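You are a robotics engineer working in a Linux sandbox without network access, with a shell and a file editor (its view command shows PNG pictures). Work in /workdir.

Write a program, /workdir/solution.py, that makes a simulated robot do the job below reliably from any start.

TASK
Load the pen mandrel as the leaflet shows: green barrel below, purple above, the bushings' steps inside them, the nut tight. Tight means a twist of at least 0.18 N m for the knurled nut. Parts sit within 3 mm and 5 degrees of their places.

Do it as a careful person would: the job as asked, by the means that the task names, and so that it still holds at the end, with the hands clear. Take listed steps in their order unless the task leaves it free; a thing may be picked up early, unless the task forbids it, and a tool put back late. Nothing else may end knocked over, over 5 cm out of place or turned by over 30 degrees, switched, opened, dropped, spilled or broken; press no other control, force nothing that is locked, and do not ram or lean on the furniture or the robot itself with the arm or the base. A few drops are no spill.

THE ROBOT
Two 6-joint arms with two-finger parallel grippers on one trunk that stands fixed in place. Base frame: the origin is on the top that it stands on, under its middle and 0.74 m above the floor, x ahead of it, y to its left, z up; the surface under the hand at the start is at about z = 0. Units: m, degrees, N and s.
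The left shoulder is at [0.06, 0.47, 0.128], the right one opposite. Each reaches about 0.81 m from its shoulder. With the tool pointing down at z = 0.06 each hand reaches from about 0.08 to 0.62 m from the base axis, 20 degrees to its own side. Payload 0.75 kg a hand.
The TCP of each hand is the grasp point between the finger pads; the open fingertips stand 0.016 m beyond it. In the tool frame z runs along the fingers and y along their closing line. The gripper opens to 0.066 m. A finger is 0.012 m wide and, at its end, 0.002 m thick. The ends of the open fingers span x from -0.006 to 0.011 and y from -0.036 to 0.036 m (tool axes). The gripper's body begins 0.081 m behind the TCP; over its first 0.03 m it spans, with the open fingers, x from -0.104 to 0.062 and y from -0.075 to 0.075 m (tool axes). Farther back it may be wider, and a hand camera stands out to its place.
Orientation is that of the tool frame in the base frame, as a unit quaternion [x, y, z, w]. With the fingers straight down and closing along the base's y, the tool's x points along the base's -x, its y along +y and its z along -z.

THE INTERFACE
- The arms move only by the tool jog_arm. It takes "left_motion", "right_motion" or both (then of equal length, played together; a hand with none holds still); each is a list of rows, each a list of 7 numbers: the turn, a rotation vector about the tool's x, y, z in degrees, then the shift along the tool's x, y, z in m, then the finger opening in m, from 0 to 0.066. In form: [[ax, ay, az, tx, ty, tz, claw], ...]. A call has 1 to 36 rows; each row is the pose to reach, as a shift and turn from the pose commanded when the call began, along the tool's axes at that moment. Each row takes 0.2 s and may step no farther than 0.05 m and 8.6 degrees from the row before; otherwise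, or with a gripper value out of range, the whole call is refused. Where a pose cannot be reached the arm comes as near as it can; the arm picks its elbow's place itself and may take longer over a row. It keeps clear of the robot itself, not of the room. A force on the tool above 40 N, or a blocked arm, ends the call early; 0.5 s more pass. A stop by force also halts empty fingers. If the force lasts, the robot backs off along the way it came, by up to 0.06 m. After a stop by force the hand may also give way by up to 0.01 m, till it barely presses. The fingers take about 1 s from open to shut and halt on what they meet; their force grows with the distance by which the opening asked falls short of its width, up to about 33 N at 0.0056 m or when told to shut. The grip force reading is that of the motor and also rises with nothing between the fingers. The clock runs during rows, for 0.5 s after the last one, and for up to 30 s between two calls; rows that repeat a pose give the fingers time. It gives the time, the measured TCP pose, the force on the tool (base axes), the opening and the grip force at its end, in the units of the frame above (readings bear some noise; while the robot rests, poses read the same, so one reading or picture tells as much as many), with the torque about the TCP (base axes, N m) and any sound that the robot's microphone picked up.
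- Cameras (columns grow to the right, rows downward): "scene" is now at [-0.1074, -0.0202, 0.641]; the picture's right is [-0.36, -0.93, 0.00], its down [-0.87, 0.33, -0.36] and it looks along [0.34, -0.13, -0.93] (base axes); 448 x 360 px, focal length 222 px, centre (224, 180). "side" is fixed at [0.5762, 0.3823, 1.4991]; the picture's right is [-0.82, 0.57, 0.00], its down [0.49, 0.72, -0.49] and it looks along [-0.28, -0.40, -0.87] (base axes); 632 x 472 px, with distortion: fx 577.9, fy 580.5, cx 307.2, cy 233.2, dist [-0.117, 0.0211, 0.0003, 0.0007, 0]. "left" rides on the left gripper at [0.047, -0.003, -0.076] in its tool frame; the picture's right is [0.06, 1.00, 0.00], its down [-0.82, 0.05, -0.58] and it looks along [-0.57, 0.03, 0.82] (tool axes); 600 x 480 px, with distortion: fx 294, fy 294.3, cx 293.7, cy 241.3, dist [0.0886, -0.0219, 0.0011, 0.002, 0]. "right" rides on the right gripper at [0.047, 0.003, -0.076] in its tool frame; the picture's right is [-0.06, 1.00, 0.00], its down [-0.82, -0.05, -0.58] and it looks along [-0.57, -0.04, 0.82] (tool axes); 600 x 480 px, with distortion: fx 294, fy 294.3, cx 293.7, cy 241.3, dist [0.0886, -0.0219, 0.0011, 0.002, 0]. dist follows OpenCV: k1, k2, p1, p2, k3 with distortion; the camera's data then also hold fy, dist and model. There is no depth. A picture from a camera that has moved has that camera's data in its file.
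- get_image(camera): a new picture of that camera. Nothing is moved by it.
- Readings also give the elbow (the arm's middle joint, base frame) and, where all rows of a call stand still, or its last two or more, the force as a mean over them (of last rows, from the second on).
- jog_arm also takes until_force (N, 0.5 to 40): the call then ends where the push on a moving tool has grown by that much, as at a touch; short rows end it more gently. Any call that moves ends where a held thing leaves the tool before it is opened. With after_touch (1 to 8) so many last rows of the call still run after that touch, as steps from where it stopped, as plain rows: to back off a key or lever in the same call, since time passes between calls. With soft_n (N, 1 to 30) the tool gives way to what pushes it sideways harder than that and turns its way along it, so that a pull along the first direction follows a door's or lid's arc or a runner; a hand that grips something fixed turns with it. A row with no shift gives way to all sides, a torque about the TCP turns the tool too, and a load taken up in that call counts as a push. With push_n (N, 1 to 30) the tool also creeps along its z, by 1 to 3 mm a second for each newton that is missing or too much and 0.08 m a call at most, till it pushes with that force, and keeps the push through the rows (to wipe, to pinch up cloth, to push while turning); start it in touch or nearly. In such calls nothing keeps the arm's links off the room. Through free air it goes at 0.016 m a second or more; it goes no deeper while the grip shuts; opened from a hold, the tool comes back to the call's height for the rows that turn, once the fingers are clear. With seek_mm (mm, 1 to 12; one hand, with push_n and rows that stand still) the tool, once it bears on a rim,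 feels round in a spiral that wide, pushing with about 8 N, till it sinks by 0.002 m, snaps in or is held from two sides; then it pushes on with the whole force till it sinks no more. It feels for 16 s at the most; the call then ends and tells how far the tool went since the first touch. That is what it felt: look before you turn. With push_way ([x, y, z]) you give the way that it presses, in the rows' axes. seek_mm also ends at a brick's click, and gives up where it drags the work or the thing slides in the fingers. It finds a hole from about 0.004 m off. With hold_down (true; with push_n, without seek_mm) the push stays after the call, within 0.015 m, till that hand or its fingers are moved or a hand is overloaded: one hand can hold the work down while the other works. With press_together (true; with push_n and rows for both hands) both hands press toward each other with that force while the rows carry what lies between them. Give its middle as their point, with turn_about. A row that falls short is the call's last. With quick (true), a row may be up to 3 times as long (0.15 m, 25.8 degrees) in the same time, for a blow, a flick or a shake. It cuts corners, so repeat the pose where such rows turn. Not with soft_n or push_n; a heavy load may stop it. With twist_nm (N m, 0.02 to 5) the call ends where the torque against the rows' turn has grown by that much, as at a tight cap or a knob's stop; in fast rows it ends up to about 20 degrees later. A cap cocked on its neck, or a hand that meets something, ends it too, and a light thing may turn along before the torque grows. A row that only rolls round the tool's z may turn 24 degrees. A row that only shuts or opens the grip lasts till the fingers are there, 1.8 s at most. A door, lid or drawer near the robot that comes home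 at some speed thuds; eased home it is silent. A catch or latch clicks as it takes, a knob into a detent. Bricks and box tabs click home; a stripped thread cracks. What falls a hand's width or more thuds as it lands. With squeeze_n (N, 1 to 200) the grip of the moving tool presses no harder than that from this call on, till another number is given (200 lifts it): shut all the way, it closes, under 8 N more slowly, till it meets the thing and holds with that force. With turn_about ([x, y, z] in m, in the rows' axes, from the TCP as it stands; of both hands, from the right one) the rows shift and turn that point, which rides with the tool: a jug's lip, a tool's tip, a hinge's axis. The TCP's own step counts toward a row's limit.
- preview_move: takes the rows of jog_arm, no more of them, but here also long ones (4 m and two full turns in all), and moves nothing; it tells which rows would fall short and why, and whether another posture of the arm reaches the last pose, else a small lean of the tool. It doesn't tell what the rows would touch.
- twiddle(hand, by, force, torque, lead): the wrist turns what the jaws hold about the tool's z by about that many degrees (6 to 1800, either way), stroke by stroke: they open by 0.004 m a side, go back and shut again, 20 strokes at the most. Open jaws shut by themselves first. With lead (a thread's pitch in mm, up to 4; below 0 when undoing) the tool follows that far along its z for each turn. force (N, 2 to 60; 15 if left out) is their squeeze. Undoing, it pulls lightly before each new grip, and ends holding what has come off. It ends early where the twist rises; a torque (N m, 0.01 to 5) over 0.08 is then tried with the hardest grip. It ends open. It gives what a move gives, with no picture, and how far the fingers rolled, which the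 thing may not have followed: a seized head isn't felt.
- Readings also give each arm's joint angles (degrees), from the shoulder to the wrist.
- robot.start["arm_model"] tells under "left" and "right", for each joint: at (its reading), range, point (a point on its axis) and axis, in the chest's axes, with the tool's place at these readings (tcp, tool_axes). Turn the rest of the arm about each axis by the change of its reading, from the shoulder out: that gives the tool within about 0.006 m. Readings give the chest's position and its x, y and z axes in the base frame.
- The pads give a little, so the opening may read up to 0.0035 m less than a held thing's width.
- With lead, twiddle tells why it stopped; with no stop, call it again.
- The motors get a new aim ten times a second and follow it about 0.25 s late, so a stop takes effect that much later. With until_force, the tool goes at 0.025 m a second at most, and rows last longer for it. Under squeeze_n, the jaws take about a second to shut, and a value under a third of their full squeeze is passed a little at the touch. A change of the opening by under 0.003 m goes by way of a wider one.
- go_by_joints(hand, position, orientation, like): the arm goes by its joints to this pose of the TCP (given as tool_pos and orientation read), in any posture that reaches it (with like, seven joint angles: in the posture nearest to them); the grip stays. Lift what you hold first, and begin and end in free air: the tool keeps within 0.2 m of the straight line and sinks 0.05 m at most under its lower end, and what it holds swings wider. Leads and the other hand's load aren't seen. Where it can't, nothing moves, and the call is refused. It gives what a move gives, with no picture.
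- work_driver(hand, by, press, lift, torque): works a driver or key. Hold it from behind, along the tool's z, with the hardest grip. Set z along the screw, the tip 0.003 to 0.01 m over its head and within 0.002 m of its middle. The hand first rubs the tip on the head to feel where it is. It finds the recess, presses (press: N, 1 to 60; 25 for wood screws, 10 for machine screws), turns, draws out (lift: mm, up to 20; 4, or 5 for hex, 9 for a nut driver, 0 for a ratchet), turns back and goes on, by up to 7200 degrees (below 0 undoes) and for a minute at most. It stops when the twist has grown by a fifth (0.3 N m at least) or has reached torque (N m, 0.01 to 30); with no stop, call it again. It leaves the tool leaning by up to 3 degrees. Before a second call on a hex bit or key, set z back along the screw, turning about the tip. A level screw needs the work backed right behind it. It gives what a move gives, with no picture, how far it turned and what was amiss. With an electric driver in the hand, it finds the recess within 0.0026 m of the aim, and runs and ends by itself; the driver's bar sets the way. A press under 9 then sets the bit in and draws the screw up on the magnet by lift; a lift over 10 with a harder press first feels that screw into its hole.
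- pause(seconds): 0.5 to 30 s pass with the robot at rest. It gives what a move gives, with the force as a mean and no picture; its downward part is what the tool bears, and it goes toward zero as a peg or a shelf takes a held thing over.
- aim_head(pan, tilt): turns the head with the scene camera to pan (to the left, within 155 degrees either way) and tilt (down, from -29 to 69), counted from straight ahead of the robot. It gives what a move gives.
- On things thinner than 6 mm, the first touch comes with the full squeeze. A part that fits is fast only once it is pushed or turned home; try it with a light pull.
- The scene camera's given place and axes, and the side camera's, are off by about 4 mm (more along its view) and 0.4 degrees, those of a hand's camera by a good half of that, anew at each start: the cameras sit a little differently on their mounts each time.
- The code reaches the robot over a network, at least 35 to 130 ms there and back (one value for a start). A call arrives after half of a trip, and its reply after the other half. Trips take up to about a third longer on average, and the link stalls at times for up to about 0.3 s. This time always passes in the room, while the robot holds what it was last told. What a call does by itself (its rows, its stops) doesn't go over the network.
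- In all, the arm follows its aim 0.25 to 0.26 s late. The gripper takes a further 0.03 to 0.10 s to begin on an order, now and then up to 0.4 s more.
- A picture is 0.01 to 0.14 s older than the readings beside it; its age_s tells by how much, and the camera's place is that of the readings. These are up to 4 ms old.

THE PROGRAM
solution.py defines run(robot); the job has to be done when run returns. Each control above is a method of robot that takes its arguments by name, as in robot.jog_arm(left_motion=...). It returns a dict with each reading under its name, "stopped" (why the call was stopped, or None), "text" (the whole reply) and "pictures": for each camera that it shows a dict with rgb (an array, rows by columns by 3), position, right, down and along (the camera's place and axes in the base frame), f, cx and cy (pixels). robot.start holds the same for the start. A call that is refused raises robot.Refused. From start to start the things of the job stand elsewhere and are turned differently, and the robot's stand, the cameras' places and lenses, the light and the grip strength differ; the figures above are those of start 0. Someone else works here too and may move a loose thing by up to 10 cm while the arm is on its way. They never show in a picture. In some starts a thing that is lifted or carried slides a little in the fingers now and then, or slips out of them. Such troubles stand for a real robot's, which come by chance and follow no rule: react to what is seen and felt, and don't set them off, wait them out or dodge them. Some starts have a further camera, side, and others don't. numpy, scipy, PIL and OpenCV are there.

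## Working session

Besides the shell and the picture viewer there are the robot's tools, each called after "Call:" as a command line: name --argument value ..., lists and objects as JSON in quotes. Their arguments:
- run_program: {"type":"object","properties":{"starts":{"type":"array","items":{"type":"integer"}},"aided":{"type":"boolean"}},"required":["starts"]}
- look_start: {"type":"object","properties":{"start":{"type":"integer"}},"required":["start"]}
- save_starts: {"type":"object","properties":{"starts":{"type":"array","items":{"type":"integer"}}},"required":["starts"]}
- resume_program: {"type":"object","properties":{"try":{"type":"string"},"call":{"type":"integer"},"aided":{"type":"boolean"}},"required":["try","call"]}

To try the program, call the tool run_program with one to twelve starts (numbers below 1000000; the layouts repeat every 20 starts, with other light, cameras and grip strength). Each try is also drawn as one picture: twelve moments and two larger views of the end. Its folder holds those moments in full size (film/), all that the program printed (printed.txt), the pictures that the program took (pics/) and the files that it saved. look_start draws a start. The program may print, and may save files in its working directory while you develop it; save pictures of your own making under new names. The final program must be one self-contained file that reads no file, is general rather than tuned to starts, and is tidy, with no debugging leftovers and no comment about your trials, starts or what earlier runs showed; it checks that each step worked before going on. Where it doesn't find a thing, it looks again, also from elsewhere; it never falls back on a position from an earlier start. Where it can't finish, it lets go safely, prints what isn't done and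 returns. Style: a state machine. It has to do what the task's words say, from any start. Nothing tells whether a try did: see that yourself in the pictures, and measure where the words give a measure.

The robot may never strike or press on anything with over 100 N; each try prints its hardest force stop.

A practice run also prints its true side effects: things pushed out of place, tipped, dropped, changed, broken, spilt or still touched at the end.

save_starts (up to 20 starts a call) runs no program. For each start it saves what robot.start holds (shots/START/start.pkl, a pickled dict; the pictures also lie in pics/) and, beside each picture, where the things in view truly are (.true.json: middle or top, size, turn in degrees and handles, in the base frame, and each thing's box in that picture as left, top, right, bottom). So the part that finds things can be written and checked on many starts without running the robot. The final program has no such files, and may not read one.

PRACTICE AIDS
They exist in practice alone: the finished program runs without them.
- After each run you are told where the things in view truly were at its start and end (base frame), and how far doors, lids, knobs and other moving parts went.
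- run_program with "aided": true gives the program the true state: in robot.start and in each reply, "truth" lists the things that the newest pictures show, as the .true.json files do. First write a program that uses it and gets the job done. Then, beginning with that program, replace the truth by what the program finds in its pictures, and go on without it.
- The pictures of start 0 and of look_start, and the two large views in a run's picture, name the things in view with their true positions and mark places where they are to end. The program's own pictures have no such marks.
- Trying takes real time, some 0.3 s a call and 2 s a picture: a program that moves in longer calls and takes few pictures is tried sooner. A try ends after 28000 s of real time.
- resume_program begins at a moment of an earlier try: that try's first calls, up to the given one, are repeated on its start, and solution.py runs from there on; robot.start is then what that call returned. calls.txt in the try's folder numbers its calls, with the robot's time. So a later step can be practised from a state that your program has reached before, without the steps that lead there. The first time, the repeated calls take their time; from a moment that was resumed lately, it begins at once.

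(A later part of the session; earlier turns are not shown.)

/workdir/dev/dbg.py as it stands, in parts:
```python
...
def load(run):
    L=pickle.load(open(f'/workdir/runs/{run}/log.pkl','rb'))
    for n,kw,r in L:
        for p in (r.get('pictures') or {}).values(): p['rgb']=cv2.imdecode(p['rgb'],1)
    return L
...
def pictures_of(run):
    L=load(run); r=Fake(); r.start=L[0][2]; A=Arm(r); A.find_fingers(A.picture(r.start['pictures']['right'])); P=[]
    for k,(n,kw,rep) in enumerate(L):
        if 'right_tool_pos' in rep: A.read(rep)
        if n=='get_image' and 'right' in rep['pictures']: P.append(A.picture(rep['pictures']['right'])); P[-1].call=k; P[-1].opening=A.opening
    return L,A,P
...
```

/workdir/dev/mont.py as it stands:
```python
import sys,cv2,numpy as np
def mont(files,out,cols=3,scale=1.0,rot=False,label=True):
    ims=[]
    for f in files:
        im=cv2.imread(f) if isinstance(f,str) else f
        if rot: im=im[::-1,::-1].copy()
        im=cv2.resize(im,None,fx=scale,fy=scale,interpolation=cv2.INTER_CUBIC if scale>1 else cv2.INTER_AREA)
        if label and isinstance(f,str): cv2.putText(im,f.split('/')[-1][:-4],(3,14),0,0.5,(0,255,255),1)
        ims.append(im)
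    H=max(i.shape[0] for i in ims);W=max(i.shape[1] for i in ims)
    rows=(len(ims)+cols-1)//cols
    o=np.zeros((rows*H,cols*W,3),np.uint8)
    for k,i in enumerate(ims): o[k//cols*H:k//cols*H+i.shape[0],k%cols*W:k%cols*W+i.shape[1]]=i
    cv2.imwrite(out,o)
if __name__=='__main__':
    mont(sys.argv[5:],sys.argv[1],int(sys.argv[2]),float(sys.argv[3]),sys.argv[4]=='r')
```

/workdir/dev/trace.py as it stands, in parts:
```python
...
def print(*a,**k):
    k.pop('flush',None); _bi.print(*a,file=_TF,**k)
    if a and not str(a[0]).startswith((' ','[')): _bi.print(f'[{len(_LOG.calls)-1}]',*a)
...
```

Call:
run_program --starts '[107,108,109,110,111,112,113,114,115,116,117,118]' --aided true

```text
start 107: the program ran to its end; ended at 312 s after 129 calls; force stops 0; side effects: none; picture: runs/028_start107/film.png
truly, at the start (base frame, m): black spacer middle [0.165, -0.12, 0.024], turned 90.0 degrees; green pen barrel middle [0.235, -0.37, 0.041], turned 90.0 degrees; double bushing middle [0.165, 0.0, 0.03], turned 90.0 degrees; purple pen barrel middle [0.235, -0.09, 0.036], turned 90.0 degrees; end bushing middle [0.165, -0.06, 0.027], turned 90.0 degrees; black spacer middle [0.165, -0.34, 0.024], turned 90.0 degrees; knurled nut middle [0.2, -0.46, 0.023], turned -90.0 degrees; mandrel leaflet middle [0.419, -0.269, 0.133], turned -91.0 degrees; blue t-shirt middle [0.342, 0.233, 0.031]; red t-shirt middle [0.668, -0.323, 0.031]; mandrel stand middle [0.2, -0.23, 0.126], turned -90.0 degrees; mandrel parts board middle [0.2, -0.23, 0.013], turned -90.0 degrees; folded green t-shirt middle [0.095, 0.195, 0.031], turned -89.0 degrees; folded green t-shirt middle [0.105, 0.199, 0.01], turned -91.0 degrees
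truly, at the end (base frame, m): black spacer middle [0.165, -0.12, 0.024], turned 90.0 degrees; end bushing middle [0.165, -0.4, 0.025], turned 90.0 degrees; green pen barrel middle [0.235, -0.37, 0.041], turned 90.0 degrees; double bushing middle [0.165, 0.0, 0.03], turned 90.0 degrees; purple pen barrel middle [0.201, -0.228, 0.072], turned -160.0 degrees; end bushing middle [0.165, -0.06, 0.027], turned 90.0 degrees; black spacer middle [0.165, -0.34, 0.024], turned 90.0 degrees; knurled nut middle [0.2, -0.46, 0.023], turned -90.0 degrees; mandrel stand middle [0.2, -0.23, 0.126], turned -90.0 degrees; mandrel parts board middle [0.2, -0.23, 0.013], turned -90.0 degrees; blue t-shirt middle [0.342, 0.233, 0.031]; mandrel leaflet middle [0.419, -0.269, 0.133], turned -91.0 degrees; folded green t-shirt middle [0.095, 0.195, 0.031], turned -89.0 degrees; folded green t-shirt middle [0.105, 0.199, 0.01], turned -91.0 degrees
[43] the part left the fingers
[129] Not done: purple barrel, black spacer, lower end bushing, green barrel, double bushing, upper end bushing, black spacer, knurled nut

start 108: the program ran to its end; ended at 746 s after 535 calls; force stops 0; side effects: none; picture: runs/028_start108/film.png
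truly, at the start (base frame, m): black spacer middle [0.165, -0.12, 0.024], turned 90.0 degrees; end bushing middle [0.165, -0.4, 0.025], turned 90.0 degrees; green pen barrel middle [0.235, -0.37, 0.041], turned 90.0 degrees; double bushing middle [0.165, 0.0, 0.03], turned 90.0 degrees; purple pen barrel middle [0.235, -0.09, 0.036], turned 90.0 degrees; black spacer middle [0.165, -0.34, 0.024], turned 90.0 degrees; knurled nut middle [0.2, -0.46, 0.023], turned -90.0 degrees; mandrel leaflet middle [0.421, -0.331, 0.133], turned -95.0 degrees; blue t-shirt middle [0.342, 0.233, 0.031]; mandrel stand middle [0.2, -0.23, 0.126], turned -90.0 degrees; red t-shirt middle [0.668, -0.323, 0.031]; mandrel parts board middle [0.2, -0.23, 0.013], turned -90.0 degrees; folded green t-shirt middle [0.095, 0.195, 0.031], turned -89.0 degrees; folded green t-shirt middle [0.105, 0.199, 0.01], turned -91.0 degrees
truly, at the end (base frame, m): black spacer middle [0.2, -0.229, 0.22], turned 10.0 degrees; end bushing middle [0.2, -0.229, 0.08], turned 86.0 degrees; green pen barrel middle [0.2, -0.228, 0.111], turned 130.0 degrees; double bushing middle [0.2, -0.229, 0.145], turned -111.0 degrees; purple pen barrel middle [0.2, -0.229, 0.174], turned 86.0 degrees; end bushing middle [0.2, -0.229, 0.199], turned 75.0 degrees; black spacer middle [0.2, -0.229, 0.06], turned 122.0 degrees; knurled nut middle [0.2, -0.46, 0.023], turned -90.0 degrees; mandrel stand middle [0.2, -0.229, 0.126], turned -90.0 degrees; blue t-shirt middle [0.342, 0.233, 0.031]; mandrel parts board middle [0.2, -0.23, 0.013], turned -90.0 degrees; mandrel leaflet middle [0.421, -0.331, 0.133], turned -95.0 degrees; folded green t-shirt middle [0.095, 0.195, 0.031], turned -89.0 degrees; folded green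 t-shirt middle [0.105, 0.199, 0.01], turned -91.0 degrees
[279] test: dropped
[442] test: dropped
[521] the black spacer does not find the rod's tip
[535] Not done: knurled nut

start 109: the program ran to its end; ended at 310 s after 132 calls; force stops 0; side effects: none; picture: runs/028_start109/film.png
truly, at the start (base frame, m): black spacer middle [0.165, -0.12, 0.024], turned 90.0 degrees; green pen barrel middle [0.235, -0.37, 0.041], turned 90.0 degrees; purple pen barrel middle [0.235, -0.09, 0.036], turned 90.0 degrees; end bushing middle [0.165, -0.06, 0.027], turned 90.0 degrees; black spacer middle [0.165, -0.34, 0.024], turned 90.0 degrees; knurled nut middle [0.2, -0.46, 0.023], turned -90.0 degrees; mandrel leaflet middle [0.425, -0.275, 0.133], turned -87.0 degrees; blue t-shirt middle [0.342, 0.233, 0.031]; red t-shirt middle [0.668, -0.323, 0.031]; mandrel stand middle [0.2, -0.23, 0.126], turned -90.0 degrees; mandrel parts board middle [0.2, -0.23, 0.013], turned -90.0 degrees; folded green t-shirt middle [0.095, 0.195, 0.031], turned -89.0 degrees; folded green t-shirt middle [0.105, 0.199, 0.01], turned -91.0 degrees
truly, at the end (base frame, m): black spacer middle [0.165, -0.12, 0.024], turned 90.0 degrees; green pen barrel middle [0.228, -0.031, 0.024], turned -95.0 degrees; double bushing middle [0.165, 0.0, 0.03], turned 90.0 degrees; purple pen barrel middle [0.235, -0.09, 0.036], turned 90.0 degrees; end bushing middle [0.165, -0.06, 0.027], turned 90.0 degrees; black spacer middle [0.165, -0.34, 0.024], turned 90.0 degrees; knurled nut middle [0.2, -0.46, 0.023], turned -90.0 degrees; mandrel stand middle [0.2, -0.23, 0.126], turned -90.0 degrees; blue t-shirt middle [0.342, 0.233, 0.031]; mandrel parts board middle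 [0.2, -0.23, 0.013], turned -90.0 degrees; mandrel leaflet middle [0.425, -0.275, 0.133], turned -87.0 degrees; folded green t-shirt middle [0.095, 0.195, 0.031], turned -89.0 degrees; folded green t-shirt middle [0.105, 0.199, 0.01], turned -91.0 degrees
[45] test: dropped
[125] there is no room to turn the green barrel
[126] the green barrel cannot be set up
[132] Not done: green barrel, black spacer, lower end bushing, double bushing, purple barrel, upper end bushing, black spacer, knurled nut

start 110: the program ran to its end; ended at 593 s after 409 calls; force stops 0; side effects: none; picture: runs/028_start110/film.png
truly, at the start (base frame, m): black spacer middle [0.165, -0.12, 0.024], turned 90.0 degrees; green pen barrel middle [0.235, -0.37, 0.041], turned 90.0 degrees; purple pen barrel middle [0.235, -0.09, 0.036], turned 90.0 degrees; black spacer middle [0.165, -0.34, 0.024], turned 90.0 degrees; knurled nut middle [0.2, -0.46, 0.023], turned -90.0 degrees; mandrel leaflet middle [0.437, -0.287, 0.133], turned -83.0 degrees; blue t-shirt middle [0.342, 0.233, 0.031]; mandrel stand middle [0.2, -0.23, 0.126], turned -90.0 degrees; mandrel parts board middle [0.2, -0.23, 0.013], turned -90.0 degrees; folded green t-shirt middle [0.095, 0.195, 0.031], turned -89.0 degrees
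truly, at the end (base frame, m): black spacer middle [0.165, -0.12, 0.024], turned 90.0 degrees; end bushing middle [0.19, -0.375, 0.022], turned 151.0 degrees; green pen barrel middle [0.235, -0.37, 0.041], turned 90.0 degrees; double bushing middle [0.165, 0.0, 0.03], turned 90.0 degrees; purple pen barrel middle [0.235, -0.09, 0.036], turned 90.0 degrees; end bushing middle [0.165, -0.06, 0.027], turned 90.0 degrees; black spacer middle [0.2, -0.23, 0.06], turned 143.0 degrees; knurled nut middle [0.2, -0.46, 0.023], turned -90.0 degrees; mandrel stand middle [0.2, -0.23, 0.126], turned -90.0 degrees; blue t-shirt middle [0.342, 0.233, 0.031]; mandrel parts board middle [0.2, -0.23, 0.013], turned -90.0 degrees; mandrel leaflet middle [0.437, -0.287, 0.133], turned -83.0 degrees; folded green t-shirt middle [0.095, 0.195, 0.031], turned -89.0 degrees
[193] test: dropped
[262] what was taken for the lower end bushing is out of reach
[262] no lower end bushing is to be had
[336] what was taken for the lower end bushing is out of reach
[336] no lower end bushing is to be had
[385] what was taken for the lower end bushing is out of reach
[407] what was taken for the lower end bushing is out of reach
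[407] no lower end bushing is to be had
[409] Not done: lower end bushing, green barrel, double bushing, purple barrel, upper end bushing, black spacer, knurled nut

start 111: the program ran to its end; ended at 688 s after 457 calls; force stops 0; side effects: none; picture: runs/028_start111/film.png
truly, at the start (base frame, m): black spacer middle [0.165, -0.12, 0.024], turned 90.0 degrees; green pen barrel middle [0.235, -0.37, 0.041], turned 90.0 degrees; double bushing middle [0.165, 0.0, 0.03], turned 90.0 degrees; purple pen barrel middle [0.235, -0.09, 0.036], turned 90.0 degrees; end bushing middle [0.165, -0.06, 0.027], turned 90.0 degrees; black spacer middle [0.165, -0.34, 0.024], turned 90.0 degrees; knurled nut middle [0.2, -0.46, 0.023], turned -90.0 degrees; mandrel leaflet middle [0.423, -0.319, 0.133], turned -91.0 degrees; blue t-shirt middle [0.342, 0.233, 0.031]; mandrel stand middle [0.2, -0.23, 0.126], turned -90.0 degrees; mandrel parts board middle [0.2, -0.23, 0.013], turned -90.0 degrees; folded green t-shirt middle [0.095, 0.195, 0.031], turned -89.0 degrees
truly, at the end (base frame, m): black spacer middle [0.2, -0.23, 0.22], turned 47.0 degrees; end bushing middle [0.2, -0.23, 0.08], turned 132.0 degrees; green pen barrel middle [0.2, -0.23, 0.111], turned 114.0 degrees; double bushing middle [0.2, -0.23, 0.145], turned 69.0 degrees; purple pen barrel middle [0.2, -0.23, 0.174], turned 96.0 degrees; end bushing middle [0.2, -0.23, 0.199], turned 67.0 degrees; black spacer middle [0.2, -0.23, 0.06], turned 132.0 degrees; knurled nut middle [0.2, -0.46, 0.023], turned -90.0 degrees; mandrel stand middle [0.2, -0.23, 0.126], turned -90.0 degrees; blue t-shirt middle [0.342, 0.233, 0.031]; mandrel parts board middle [0.2, -0.23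, 0.013], turned -90.0 degrees; mandrel leaflet middle [0.423, -0.319, 0.133], turned -91.0 degrees; folded green t-shirt middle [0.095, 0.195, 0.031], turned -89.0 degrees
[212] test: dropped
[390] test: dropped
[457] Not done: knurled nut

start 112: the program ran to its end; ended at 549 s after 350 calls; force stops 0; side effects: none; picture: runs/028_start112/film.png
truly, at the start (base frame, m): green pen barrel middle [0.235, -0.37, 0.041], turned 90.0 degrees; purple pen barrel middle [0.235, -0.09, 0.036], turned 90.0 degrees; knurled nut middle [0.2, -0.46, 0.023], turned -90.0 degrees; mandrel leaflet middle [0.432, -0.263, 0.133], turned -89.0 degrees; blue t-shirt middle [0.342, 0.233, 0.031]; mandrel stand middle [0.2, -0.23, 0.126], turned -90.0 degrees; mandrel parts board middle [0.2, -0.23, 0.013], turned -90.0 degrees; folded green t-shirt middle [0.095, 0.195, 0.031], turned -89.0 degrees
truly, at the end (base frame, m): black spacer middle [0.165, -0.12, 0.024], turned 90.0 degrees; end bushing middle [0.2, -0.23, 0.08], turned 134.0 degrees; green pen barrel middle [0.2, -0.229, 0.111], turned 132.0 degrees; double bushing middle [0.2, -0.229, 0.145], turned 52.0 degrees; purple pen barrel middle [0.235, -0.09, 0.036], turned 90.0 degrees; black spacer middle [0.2, -0.229, 0.06], turned 132.0 degrees; knurled nut middle [0.2, -0.46, 0.023], turned -90.0 degrees; mandrel stand middle [0.2, -0.23, 0.126], turned -90.0 degrees; blue t-shirt middle [0.342, 0.233, 0.031]; mandrel parts board middle [0.2, -0.23, 0.013], turned -90.0 degrees; mandrel leaflet middle [0.432, -0.263, 0.133], turned -89.0 degrees; folded green t-shirt middle [0.095, 0.195, 0.031], turned -89.0 degrees
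[46] test: dropped
[270] test: dropped
[350] Not done: purple barrel, upper end bushing, black spacer, knurled nut

start 113: the program ran to its end; ended at 350 s after 158 calls; force stops 0; side effects: none; picture: runs/028_start113/film.png
truly, at the start (base frame, m): black spacer middle [0.165, -0.12, 0.024], turned 90.0 degrees; end bushing middle [0.165, -0.4, 0.025], turned 90.0 degrees; green pen barrel middle [0.235, -0.37, 0.041], turned 90.0 degrees; double bushing middle [0.165, 0.0, 0.03], turned 90.0 degrees; purple pen barrel middle [0.235, -0.09, 0.036], turned 90.0 degrees; end bushing middle [0.165, -0.06, 0.027], turned 90.0 degrees; black spacer middle [0.165, -0.34, 0.024], turned 90.0 degrees; knurled nut middle [0.2, -0.46, 0.023], turned -90.0 degrees; mandrel leaflet middle [0.433, -0.316, 0.133], turned -81.0 degrees; blue t-shirt middle [0.342, 0.233, 0.031]; red t-shirt middle [0.668, -0.323, 0.031]; mandrel stand middle [0.2, -0.23, 0.126], turned -90.0 degrees; mandrel parts board middle [0.2, -0.23, 0.013], turned -90.0 degrees; folded green t-shirt middle [0.095, 0.195, 0.031], turned -89.0 degrees; folded green t-shirt middle [0.105, 0.199, 0.01], turned -91.0 degrees
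truly, at the end (base frame, m): black spacer middle [0.165, -0.12, 0.024], turned 90.0 degrees; end bushing middle [0.165, -0.4, 0.025], turned 90.0 degrees; green pen barrel middle [0.235, -0.37, 0.041], turned 90.0 degrees; double bushing middle [0.165, 0.0, 0.03], turned 90.0 degrees; purple pen barrel middle [0.202, -0.23, 0.072], turned -70.0 degrees; end bushing middle [0.165, -0.06, 0.027], turned 90.0 degrees; black spacer middle [0.165, -0.34, 0.024], turned 90.0 degrees; knurled nut middle [0.2, -0.46, 0.023], turned -90.0 degrees; mandrel stand middle [0.2, -0.23, 0.126], turned -90.0 degrees; blue t-shirt middle [0.342, 0.233, 0.031]; mandrel parts board middle [0.2, -0.23, 0.013], turned -90.0 degrees; mandrel leaflet middle [0.433, -0.316, 0.133], turned -81.0 degrees; folded green t-shirt middle [0.095, 0.195, 0.031], turned -89.0 degrees; folded green t-shirt middle [0.105, 0.199, 0.01], turned -91.0 degrees
[48] test: dropped
[158] Not done: purple barrel, black spacer, lower end bushing, green barrel, double bushing, upper end bushing, black spacer, knurled nut

start 114: the program ran to its end; ended at 642 s after 447 calls; force stops 0; side effects: none; picture: runs/028_start114/film.png
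truly, at the start (base frame, m): green pen barrel middle [0.235, -0.37, 0.041], turned 90.0 degrees; purple pen barrel middle [0.235, -0.09, 0.036], turned 90.0 degrees; mandrel leaflet middle [0.405, -0.276, 0.133], turned -86.0 degrees; blue t-shirt middle [0.342, 0.233, 0.031]; mandrel stand middle [0.2, -0.23, 0.126], turned -90.0 degrees; mandrel parts board middle [0.2, -0.23, 0.013], turned -90.0 degrees; folded green t-shirt middle [0.095, 0.195, 0.031], turned -89.0 degrees
truly, at the end (base frame, m): end bushing middle [0.2, -0.229, 0.08], turned 96.0 degrees; green pen barrel middle [0.2, -0.229, 0.111], turned 132.0 degrees; double bushing middle [0.2, -0.229, 0.145], turned 72.0 degrees; purple pen barrel middle [0.2, -0.23, 0.174], turned 86.0 degrees; end bushing middle [0.2, -0.229, 0.206], turned 96.0 degrees; black spacer middle [0.2, -0.23, 0.06], turned 134.0 degrees; mandrel stand middle [0.2, -0.229, 0.126], turned -90.0 degrees; blue t-shirt middle [0.342, 0.233, 0.031]; mandrel parts board middle [0.2, -0.23, 0.013], turned -90.0 degrees; mandrel leaflet middle [0.405, -0.276, 0.133], turned -86.0 degrees; folded green t-shirt middle [0.095, 0.195, 0.031], turned -89.0 degrees
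[238] test: dropped
[377] test: dropped
[447] Not done: black spacer, knurled nut

start 115: the program ran to its end; ended at 353 s after 147 calls; force stops 0; side effects: none; picture: runs/028_start115/film.png
truly, at the start (base frame, m): black spacer middle [0.165, -0.12, 0.024], turned 90.0 degrees; green pen barrel middle [0.235, -0.37, 0.041], turned 90.0 degrees; double bushing middle [0.165, 0.0, 0.03], turned 90.0 degrees; purple pen barrel middle [0.235, -0.09, 0.036], turned 90.0 degrees; black spacer middle [0.165, -0.34, 0.024], turned 90.0 degrees; knurled nut middle [0.2, -0.46, 0.023], turned -90.0 degrees; mandrel leaflet middle [0.442, -0.3, 0.133], turned -96.0 degrees; blue t-shirt middle [0.342, 0.233, 0.031]; mandrel stand middle [0.2, -0.23, 0.126], turned -90.0 degrees; red t-shirt middle [0.668, -0.323, 0.031]; mandrel parts board middle [0.2, -0.23, 0.013], turned -90.0 degrees; folded green t-shirt middle [0.095, 0.195, 0.031], turned -89.0 degrees; folded green t-shirt middle [0.105, 0.199, 0.01], turned -91.0 degrees
truly, at the end (base frame, m): black spacer middle [0.165, -0.12, 0.024], turned 90.0 degrees; end bushing middle [0.165, -0.4, 0.025], turned 90.0 degrees; green pen barrel middle [0.198, -0.229, 0.077], turned -27.0 degrees; double bushing middle [0.165, 0.0, 0.03], turned 90.0 degrees; purple pen barrel middle [0.235, -0.09, 0.036], turned 90.0 degrees; black spacer middle [0.165, -0.34, 0.024], turned 90.0 degrees; knurled nut middle [0.2, -0.46, 0.023], turned -90.0 degrees; mandrel stand middle [0.2, -0.23, 0.126], turned -90.0 degrees; blue t-shirt middle [0.342, 0.233, 0.031]; mandrel parts board middle [0.2, -0.23, 0.013], turned -90.0 degrees; mandrel leaflet middle [0.442, -0.3, 0.133], turned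 -96.0 degrees; folded green t-shirt middle [0.095, 0.195, 0.031], turned -89.0 degrees; folded green t-shirt middle [0.105, 0.199, 0.01], turned -91.0 degrees
[47] test: dropped
[147] Not done: green barrel, black spacer, lower end bushing, double bushing, purple barrel, upper end bushing, black spacer, knurled nut

start 116: the program ran to its end; ended at 683 s after 457 calls; force stops 0; side effects: none; picture: runs/028_start116/film.png
truly, at the start (base frame, m): green pen barrel middle [0.235, -0.37, 0.041], turned 90.0 degrees; purple pen barrel middle [0.235, -0.09, 0.036], turned 90.0 degrees; black spacer middle [0.165, -0.34, 0.024], turned 90.0 degrees; knurled nut middle [0.2, -0.46, 0.023], turned -90.0 degrees; mandrel leaflet middle [0.441, -0.316, 0.133], turned -87.0 degrees; blue t-shirt middle [0.342, 0.233, 0.031]; mandrel stand middle [0.2, -0.23, 0.126], turned -90.0 degrees; red t-shirt middle [0.668, -0.323, 0.031]; mandrel parts board middle [0.2, -0.23, 0.013], turned -90.0 degrees; folded green t-shirt middle [0.095, 0.195, 0.031], turned -89.0 degrees; folded green t-shirt middle [0.105, 0.199, 0.01], turned -91.0 degrees
truly, at the end (base frame, m): black spacer middle [0.165, -0.12, 0.024], turned 90.0 degrees; end bushing middle [0.2, -0.23, 0.08], turned 133.0 degrees; green pen barrel middle [0.2, -0.229, 0.111], turned 132.0 degrees; double bushing middle [0.2, -0.229, 0.145], turned 69.0 degrees; purple pen barrel middle [0.2, -0.229, 0.174], turned -157.0 degrees; end bushing middle [0.165, -0.06, 0.027], turned 90.0 degrees; black spacer middle [0.2, -0.23, 0.06], turned 133.0 degrees; knurled nut middle [0.2, -0.46, 0.023], turned -90.0 degrees; mandrel stand middle [0.2, -0.23, 0.126], turned -90.0 degrees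; blue t-shirt middle [0.342, 0.233, 0.031]; mandrel parts board middle [0.2, -0.23, 0.013], turned -90.0 degrees; mandrel leaflet middle [0.441, -0.316, 0.133], turned -87.0 degrees; folded green t-shirt middle [0.095, 0.195, 0.031], turned -89.0 degrees; folded green t-shirt middle [0.105, 0.199, 0.01], turned -91.0 degrees
[44] test: dropped
[356] test: dropped
[457] Not done: upper end bushing, black spacer, knurled nut

start 117: the program ran to its end; ended at 769 s after 524 calls; force stops 0; side effects: none; picture: runs/028_start117/film.png
truly, at the start (base frame, m): black spacer middle [0.165, -0.12, 0.024], turned 90.0 degrees; green pen barrel middle [0.235, -0.37, 0.041], turned 90.0 degrees; purple pen barrel middle [0.235, -0.09, 0.036], turned 90.0 degrees; black spacer middle [0.165, -0.34, 0.024], turned 90.0 degrees; knurled nut middle [0.2, -0.46, 0.023], turned -90.0 degrees; mandrel leaflet middle [0.446, -0.259, 0.133], turned -91.0 degrees; blue t-shirt middle [0.342, 0.233, 0.031]; mandrel stand middle [0.2, -0.23, 0.126], turned -90.0 degrees; mandrel parts board middle [0.2, -0.23, 0.013], turned -90.0 degrees; folded green t-shirt middle [0.095, 0.195, 0.031], turned -89.0 degrees
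truly, at the end (base frame, m): black spacer middle [0.165, -0.12, 0.024], turned 90.0 degrees; end bushing middle [0.2, -0.23, 0.08], turned 132.0 degrees; green pen barrel middle [0.2, -0.23, 0.111], turned 132.0 degrees; double bushing middle [0.2, -0.23, 0.145], turned 71.0 degrees; purple pen barrel middle [0.2, -0.229, 0.174], turned 84.0 degrees; end bushing middle [0.176, -0.101, 0.022], turned -102.0 degrees; black spacer middle [0.2, -0.23, 0.06], turned 132.0 degrees; knurled nut middle [0.2, -0.46, 0.023], turned -90.0 degrees; mandrel stand middle [0.2, -0.23, 0.126], turned -90.0 degrees; blue t-shirt middle [0.342, 0.233, 0.031]; mandrel parts board middle [0.2, -0.23, 0.013], turned -90.0 degrees; mandrel leaflet middle [0.446, -0.259, 0.133], turned -91.0 degrees; folded green t-shirt middle [0.095, 0.195, 0.031], turned -89.0 degrees; folded green t-shirt middle [0.105, 0.199, 0.01], turned -91.0 degrees
[214] test: dropped
[384] test: dropped
[429] what was taken for the upper end bushing is out of reach
[429] no upper end bushing is to be had
[477] what was taken for the upper end bushing is out of reach
[477] no upper end bushing is to be had
[522] what was taken for the upper end bushing is out of reach
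[522] no upper end bushing is to be had
[524] Not done: upper end bushing, black spacer, knurled nut

start 118: the program ran to its end; ended at 667 s after 415 calls; force stops 0; side effects: none; picture: runs/028_start118/film.png
truly, at the start (base frame, m): black spacer middle [0.165, -0.12, 0.024], turned 90.0 degrees; green pen barrel middle [0.235, -0.37, 0.041], turned 90.0 degrees; purple pen barrel middle [0.235, -0.09, 0.036], turned 90.0 degrees; black spacer middle [0.165, -0.34, 0.024], turned 90.0 degrees; knurled nut middle [0.2, -0.46, 0.023], turned -90.0 degrees; mandrel leaflet middle [0.432, -0.292, 0.133], turned -82.0 degrees; blue t-shirt middle [0.342, 0.233, 0.031]; mandrel stand middle [0.2, -0.23, 0.126], turned -90.0 degrees; mandrel parts board middle [0.2, -0.23, 0.013], turned -90.0 degrees; folded green t-shirt middle [0.095, 0.195, 0.031], turned -89.0 degrees
truly, at the end (base frame, m): black spacer middle [0.165, -0.12, 0.024], turned 90.0 degrees; end bushing middle [0.2, -0.23, 0.081], turned 131.0 degrees; green pen barrel middle [0.229, -0.386, 0.041], turned 106.0 degrees; purple pen barrel middle [0.235, -0.09, 0.036], turned 90.0 degrees; black spacer middle [0.2, -0.23, 0.06], turned 144.0 degrees; knurled nut middle [0.2, -0.46, 0.023], turned -90.0 degrees; mandrel leaflet middle [0.432, -0.292, 0.133], turned -82.0 degrees; blue t-shirt middle [0.342, 0.233, 0.031]; mandrel stand middle [0.2, -0.23, 0.126], turned -90.0 degrees; mandrel parts board middle [0.2, -0.23, 0.013], turned -90.0 degrees; folded green t-shirt middle [0.095, 0.195, 0.031], turned -89.0 degrees; folded green t-shirt middle [0.105, 0.199, 0.01], turned -91.0 degrees
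[238] test: dropped
[292] no green barrel is to be had
[360] no green barrel is to be had
[413] no green barrel is to be had
[415] Not done: green barrel, double bushing, purple barrel, upper end bushing, black spacer, knurled nut
```

```bash
cd /workdir && awk '/TEST drop/{f=1} f' runs/028_start118/trace.txt | cut -c1-220 | head -70; echo; echo ======; awk '/TEST drop upper/{f=1} f' runs/028_start114/trace.txt | cut -c1-250 | head -70
```

```text
  TEST drop green barrel [ 0.2436 -0.3655  0.1759]
   [238] {} p [ 0.2437 -0.3654  0.1763] f [0.7, -0.1, -0.1] tz -0.03 w 0.0453 ['heard: thud']
test: dropped
[238] t=256.4 recover green barrel
[238] t=256.4 get_clear green barrel
[240] t=259.9 take_stock green barrel
      rod [-0.3  0.  -0.   0.   0.3  0.4] agr 0.76
      truth: [ 0.2  -0.23] yaw -90.0 end bushing [0.0, 0.0] z[0.07, 0.091] t0; black spacer [0.0, 0.0] z[0.05, 0.07] t0
      rise green barrel None
[242] t=264.2 search green barrel
      scene Scene(board=array([ 0.2069, -0.2288,  0.016 ]), yaw=np.float64(90.01040530704758), foot=array([ 0.2067, -0.2289,  0.016 ]), loaded=2)
       [ 0.2072 -0.4595  0.023 ]  {'knurled nut': 0.78, 'upper end bushing': 0.18, 'double bushing': 0.16}
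       [ 0.172  -0.1188  0.024 ]  {'black spacer': 0.72, 'upper end bushing': 0.45, 'double bushing': 0.41}
       [ 0.1718 -0.0581  0.0265]  {'upper end bushing': 0.69, 'double bushing': 0.59, 'black spacer': 0.47}
       [ 0.2417 -0.089   0.036 ]  {'purple barrel': 0.65, 'double bushing': 0.21, 'upper end bushing': 0.2}
       [0.1718 0.0027 0.03  ]  {'double bushing': 0.53, 'upper end bushing': 0.47, 'black spacer': 0.4}
       [ 0.3509 -0.2675  0.01  ]  {'black spacer': 0.39}
      scene Scene(board=array([ 0.2069, -0.2288,  0.016 ]), yaw=np.float64(90.01040530704758), foot=array([ 0.2067, -0.2289,  0.016 ]), loaded=2)
       [ 0.2067 -0.46    0.023 ]  {'knurled nut': 0.77, 'upper end bushing': 0.16, 'double bushing': 0.14}
       [ 0.1713 -0.1183  0.024 ]  {'black spacer': 0.71, 'upper end bushing': 0.41, 'double bushing': 0.39}
       [ 0.1718 -0.0581  0.0265]  {'upper end bushing': 0.69, 'double bushing': 0.59, 'black spacer': 0.47}
       [ 0.2417 -0.089   0.036 ]  {'purple barrel': 0.65, 'double bushing': 0.21, 'upper end bushing': 0.2}
       [0.1718 0.0027 0.03  ]  {'double bushing': 0.53, 'upper end bushing': 0.47, 'black spacer': 0.4}
[292] t=357.0 choose green barrel
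no green barrel is to be had
[292] t=357.0 recover green barrel
[292] t=357.0 get_clear green barrel
[294] t=391.8 take_stock green barrel
      rod [-0.4  0.1  0.   0.1  0.4  0.7] agr 0.76
      truth: [ 0.2  -0.23] yaw -90.0 end bushing [0.0, 0.0] z[0.07, 0.091] t0; black spacer [0.0, 0.0] z[0.05, 0.07] t0
      rise green barrel None
[296] t=397.8 search green barrel
      scene Scene(board=array([ 0.2069, -0.2288,  0.016 ]), yaw=np.float64(90.01040530704758), foot=array([ 0.2067, -0.2289,  0.016 ]), loaded=2)
       [ 0.1721 -0.0586  0.0265]  {'upper end bushing': 0.82, 'double bushing': 0.7, 'black spacer': 0.56}
       [ 0.2072 -0.4595  0.023 ]  {'knurled nut': 0.76, 'black spacer': 0.22}
       [ 0.1719 -0.1182  0.024 ]  {'black spacer': 0.74, 'upper end bushing': 0.47, 'double bushing': 0.46}
       [ 0.2421 -0.0882  0.036 ]  {'purple barrel': 0.62, 'upper end bushing': 0.2, 'double bushing': 0.2}
       [0.1716 0.0022 0.03  ]  {'double bushing': 0.6, 'upper end bushing': 0.56, 'black spacer': 0.39}
       [ 0.3506 -0.2674  0.01  ]  {'black spacer': 0.39}
       [ 0.3563 -0.2876  0.01  ]  {'black spacer': 0.37}
      scene Scene(board=array([ 0.2069, -0.2288,  0.016 ]), yaw=np.float64(90.01040530704758), foot=array([ 0.2067, -0.2289,  0.016 ]), loaded=2)
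       [ 0.1721 -0.0586  0.0265]  {'upper end bushing': 0.82, 'double bushing': 0.7, 'black spacer': 0.56}
       [ 0.2067 -0.4597  0.023 ]  {'knurled nut': 0.78, 'double bushing': 0.24, 'upper end bushing': 0.2, 'black spacer': 0.17}
       [ 0.172  -0.1185  0.024 ]  {'black spacer': 0.74, 'upper end bushing': 0.47, 'double bushing': 0.46}
       [ 0.2421 -0.0882  0.036 ]  {'purple barrel': 0.62, 'upper end bushing': 0.2, 'double bushing': 0.2}
       [0.1716 0.0022 0.03  ]  {'double bushing': 0.6, 'upper end bushing': 0.56, 'black spacer': 0.39}
[360] t=511.2 choose green barrel
no green barrel is to be had
[360] t=511.2 recover green barrel
[360] t=511.2 get_clear green barrel
[362] t=546.0 take_stock green barrel
      rod [-0.4  0.1 -0.   0.2  0.3  0.4] agr 0.77
      truth: [ 0.2  -0.23] yaw -90.0 end bushing [0.0, 0.0] z[0.07, 0.091] t0; black spacer [0.0, 0.0] z[0.05, 0.07] t0
      rise green barrel None
[364] t=552.1 search green barrel
      scene Scene(board=array([ 0.2069, -0.2288,  0.016 ]), yaw=np.float64(90.01040530704758), foot=array([ 0.2067, -0.2289,  0.016 ]), loaded=2)
       [ 0.1717 -0.0584  0.0265]  {'upper end bushing': 0.82, 'double bushing': 0.69, 'black spacer': 0.58}
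       [ 0.2073 -0.4595  0.023 ]  {'knurled nut': 0.78}
       [ 0.1718 -0.1193  0.024 ]  {'black spacer': 0.73, 'upper end bushing': 0.46, 'double bushing': 0.44}
       [ 0.2423 -0.089   0.036 ]  {'purple barrel': 0.66}
       [0.1714 0.0022 0.03  ]  {'double bushing': 0.53, 'upper end bushing': 0.51, 'black spacer': 0.39}
      scene Scene(board=array([ 0.2069, -0.2288,  0.016 ]), yaw=np.float64(90.01040530704758), foot=array([ 0.2067, -0.2289,  0.016 ]), loaded=2)
       [ 0.1717 -0.0584  0.0265]  {'upper end bushing': 0.82, 'double bushing': 0.69, 'black spacer': 0.58}
       [ 0.207  -0.4594  0.023 ]  {'knurled nut': 0.76}
       [ 0.1718 -0.1193  0.024 ]  {'black spacer': 0.72, 'upper end bushing': 0.43, 'double bushing': 0.42}
       [ 0.2423 -0.089   0.036 ]  {'purple barrel': 0.66}
       [0.1714 0.0022 0.03  ]  {'double bushing': 0.53, 'upper end bushing': 0.51, 'black spacer': 0.39}
[413] t=632.4 choose green barrel
no green barrel is to be had
[413] t=632.4 give_up green barrel

======
  TEST drop upper end bushing [ 0.1685 -0.0697  0.1389]
test: dropped
[377] t=503.4 recover upper end bushing
[377] t=503.4 get_clear upper end bushing
[379] t=507.4 take_stock upper end bushing
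      rod [-0.3  0.3 -0.   0.8  1.   0.9] agr 0.74
      truth: [ 0.2   -0.229] yaw -90.0 end bushing [0.0, 0.0] z[0.07, 0.091] t0; green pen barrel [0.0, 0.0] z[0.084, 0.138] t0; double bushing [0.0, 0.0] z[0.131, 0.159] t0; purple pen barrel [0.0, -1.0] z[0.152, 0.196] t0; black spacer [0.0, -1.0] 
      rise upper end bushing None
[381] t=511.5 search upper end bushing
      scene Scene(board=array([ 0.2014, -0.2353,  0.016 ]), yaw=np.float64(89.04892973892356), foot=array([ 0.2014, -0.2352,  0.016 ]), loaded=5)
       [ 0.1976 -0.4662  0.023 ]  {'knurled nut': 0.76, 'upper end bushing': 0.36}
       [ 0.1682 -0.1241  0.024 ]  {'black spacer': 0.72, 'upper end bushing': 0.47}
       [ 0.1314 -0.0674  0.024 ]  {'black spacer': 0.41, 'upper end bushing': 0.41}
      scene Scene(board=array([ 0.2014, -0.2353,  0.016 ]), yaw=np.float64(89.04892973892356), foot=array([ 0.2014, -0.2352,  0.016 ]), loaded=5)
       [ 0.1976 -0.4662  0.023 ]  {'knurled nut': 0.76, 'upper end bushing': 0.36}
       [ 0.1682 -0.1241  0.024 ]  {'black spacer': 0.72, 'upper end bushing': 0.47}
       [ 0.1314 -0.0674  0.024 ]  {'black spacer': 0.41, 'upper end bushing': 0.41}
[419] t=562.4 choose upper end bushing
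[419] t=562.4 approach upper end bushing
      hold swing -60 lean 0 edge 0.0 
      locate black spacer 0.40 by [-1.8  0.3 -0.2]
      locate upper end bushing 0.49 by [-4.   0.7 -0.4]
[422] t=598.4 line_up upper end bushing
      hold swing -50 lean 0 edge 0.0 
[424] t=601.7 pick_up upper end bushing
      settle True [-0.  -0.1 -0.5 -0.  -0.5 -0.3]
      locate upper end bushing 0.48 by [-1.1 -1.1 -0.9]
      settle True [ 0.2  0.3 -0.1  0.1 -0.9 -0.2]
   [430] {'squeeze_n': 200} p [ 0.132  -0.0674  0.0447] f [0.5, 4.2, 0.2] tz 0.04 w 0.0143 
      r_read 0.4098 [ 79.9  17.6 102.8   3.2  58.3  45.8]
[431] t=609.7 carry upper end bushing
      held 0.60 foot by [-3.1 -0.1  4. ] axis [-0.1  0. ] -> [2.4 0.1]
      rod [ 0.1 -0.1 -0.   0.1  0.5 -0.5] agr 0.75
      truth: [ 0.2   -0.229] yaw -90.0 green pen barrel [0.0, 0.0] z[0.084, 0.138] t0; double bushing [0.0, 0.0] z[0.131, 0.159] t0; purple pen barrel [0.0, -1.0] z[0.152, 0.196] t0; end bushing [0.0, -1.0] z[0.273, 0.295] t2; black spacer [0.0, -1.0
[433] t=615.4 thread upper end bushing
      settle True [-0.3  0.1  0.1 -0.1  0.4 -0.7]
   [440] {'until_force': 18} p [ 0.2036 -0.2317  0.2649] f [2.3, 5.3, 5.1] tz -0.03 w 0.0143 
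      down_to 0.2300 left 1.0
   [441] {'until_force': 18} p [ 0.2027 -0.2322  0.2527] f [4.4, 6.4, 4.2] tz 0.02 w 0.0143 
      down_to 0.2190 left -0.2
[441] t=626.5 lower upper end bushing
   [442] {'until_force': 18} p [ 0.2027 -0.2325  0.2255] f [-0.8, -0.4, 5.4] tz 0.02 w 0.0143 
      down_to 0.1900 left 1.6
[442] t=628.5 let_go upper end bushing
[444] t=631.2 check upper end bushing
      rod [-0.2  0.2  0.   0.4  0.4  0.7] agr 0.69
      truth: [ 0.2   -0.229] yaw -90.0 end bushing [0.0, 0.0] z[0.07, 0.091] t0; green pen barrel [0.0, 0.0] z[0.084, 0.138] t0; double bushing [0.0, 0.0] z[0.131, 0.159] t0; purple pen barrel [0.0, -1.0] z[0.152, 0.196] t0; end bushing [0.0, 0.0] z[
      rise upper end bushing 0.2
[446] t=635.3 finish black spacer
Not done: black spacer, knurled nut
```

```bash
cd /workdir/dev && python - <<'E'
from dbg import *
import os
L=load('028_start118')
ims=[]
for k in range(242,293):
    n,kw,r=L[k]
    if n=='get_image': ims.append((k,r['pictures']['right']['rgb']))
print([k for k,_ in ims])
sel=ims[:12]
rows=[]
for i in range(0,12,4):
    rows.append(np.hstack([cv2.putText(cv2.resize((255*(im[::-1,::-1,::-1]/255.)**.75).astype(np.uint8),(420,336)),str(k),(5,20),0,.7,(255,255,255),2) for k,im in (sel[i:i+4]+[(0,np.zeros((480,600,3),np.uint8))]*4)[:4]]))
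cv2.imwrite('/workdir/view/a.jpg',np.vstack(rows))
fs=sorted(glob.glob('/workdir/runs/028_start114/ov*'))[-5:]
print(fs)
cv2.imwrite('/workdir/view/b.jpg',np.hstack([cv2.resize(cv2.imread(f),(380,380)) for f in fs]))
E
```

```text
[242, 245, 249, 253, 257, 261, 265, 269, 273, 276, 280, 284, 288, 292]
['/workdir/runs/028_start114/ov037_rise.jpg', '/workdir/runs/028_start114/ov038_loc.jpg', '/workdir/runs/028_start114/ov039_held.jpg', '/workdir/runs/028_start114/ov040_rod.jpg', '/workdir/runs/028_start114/ov041_rise.jpg']
```

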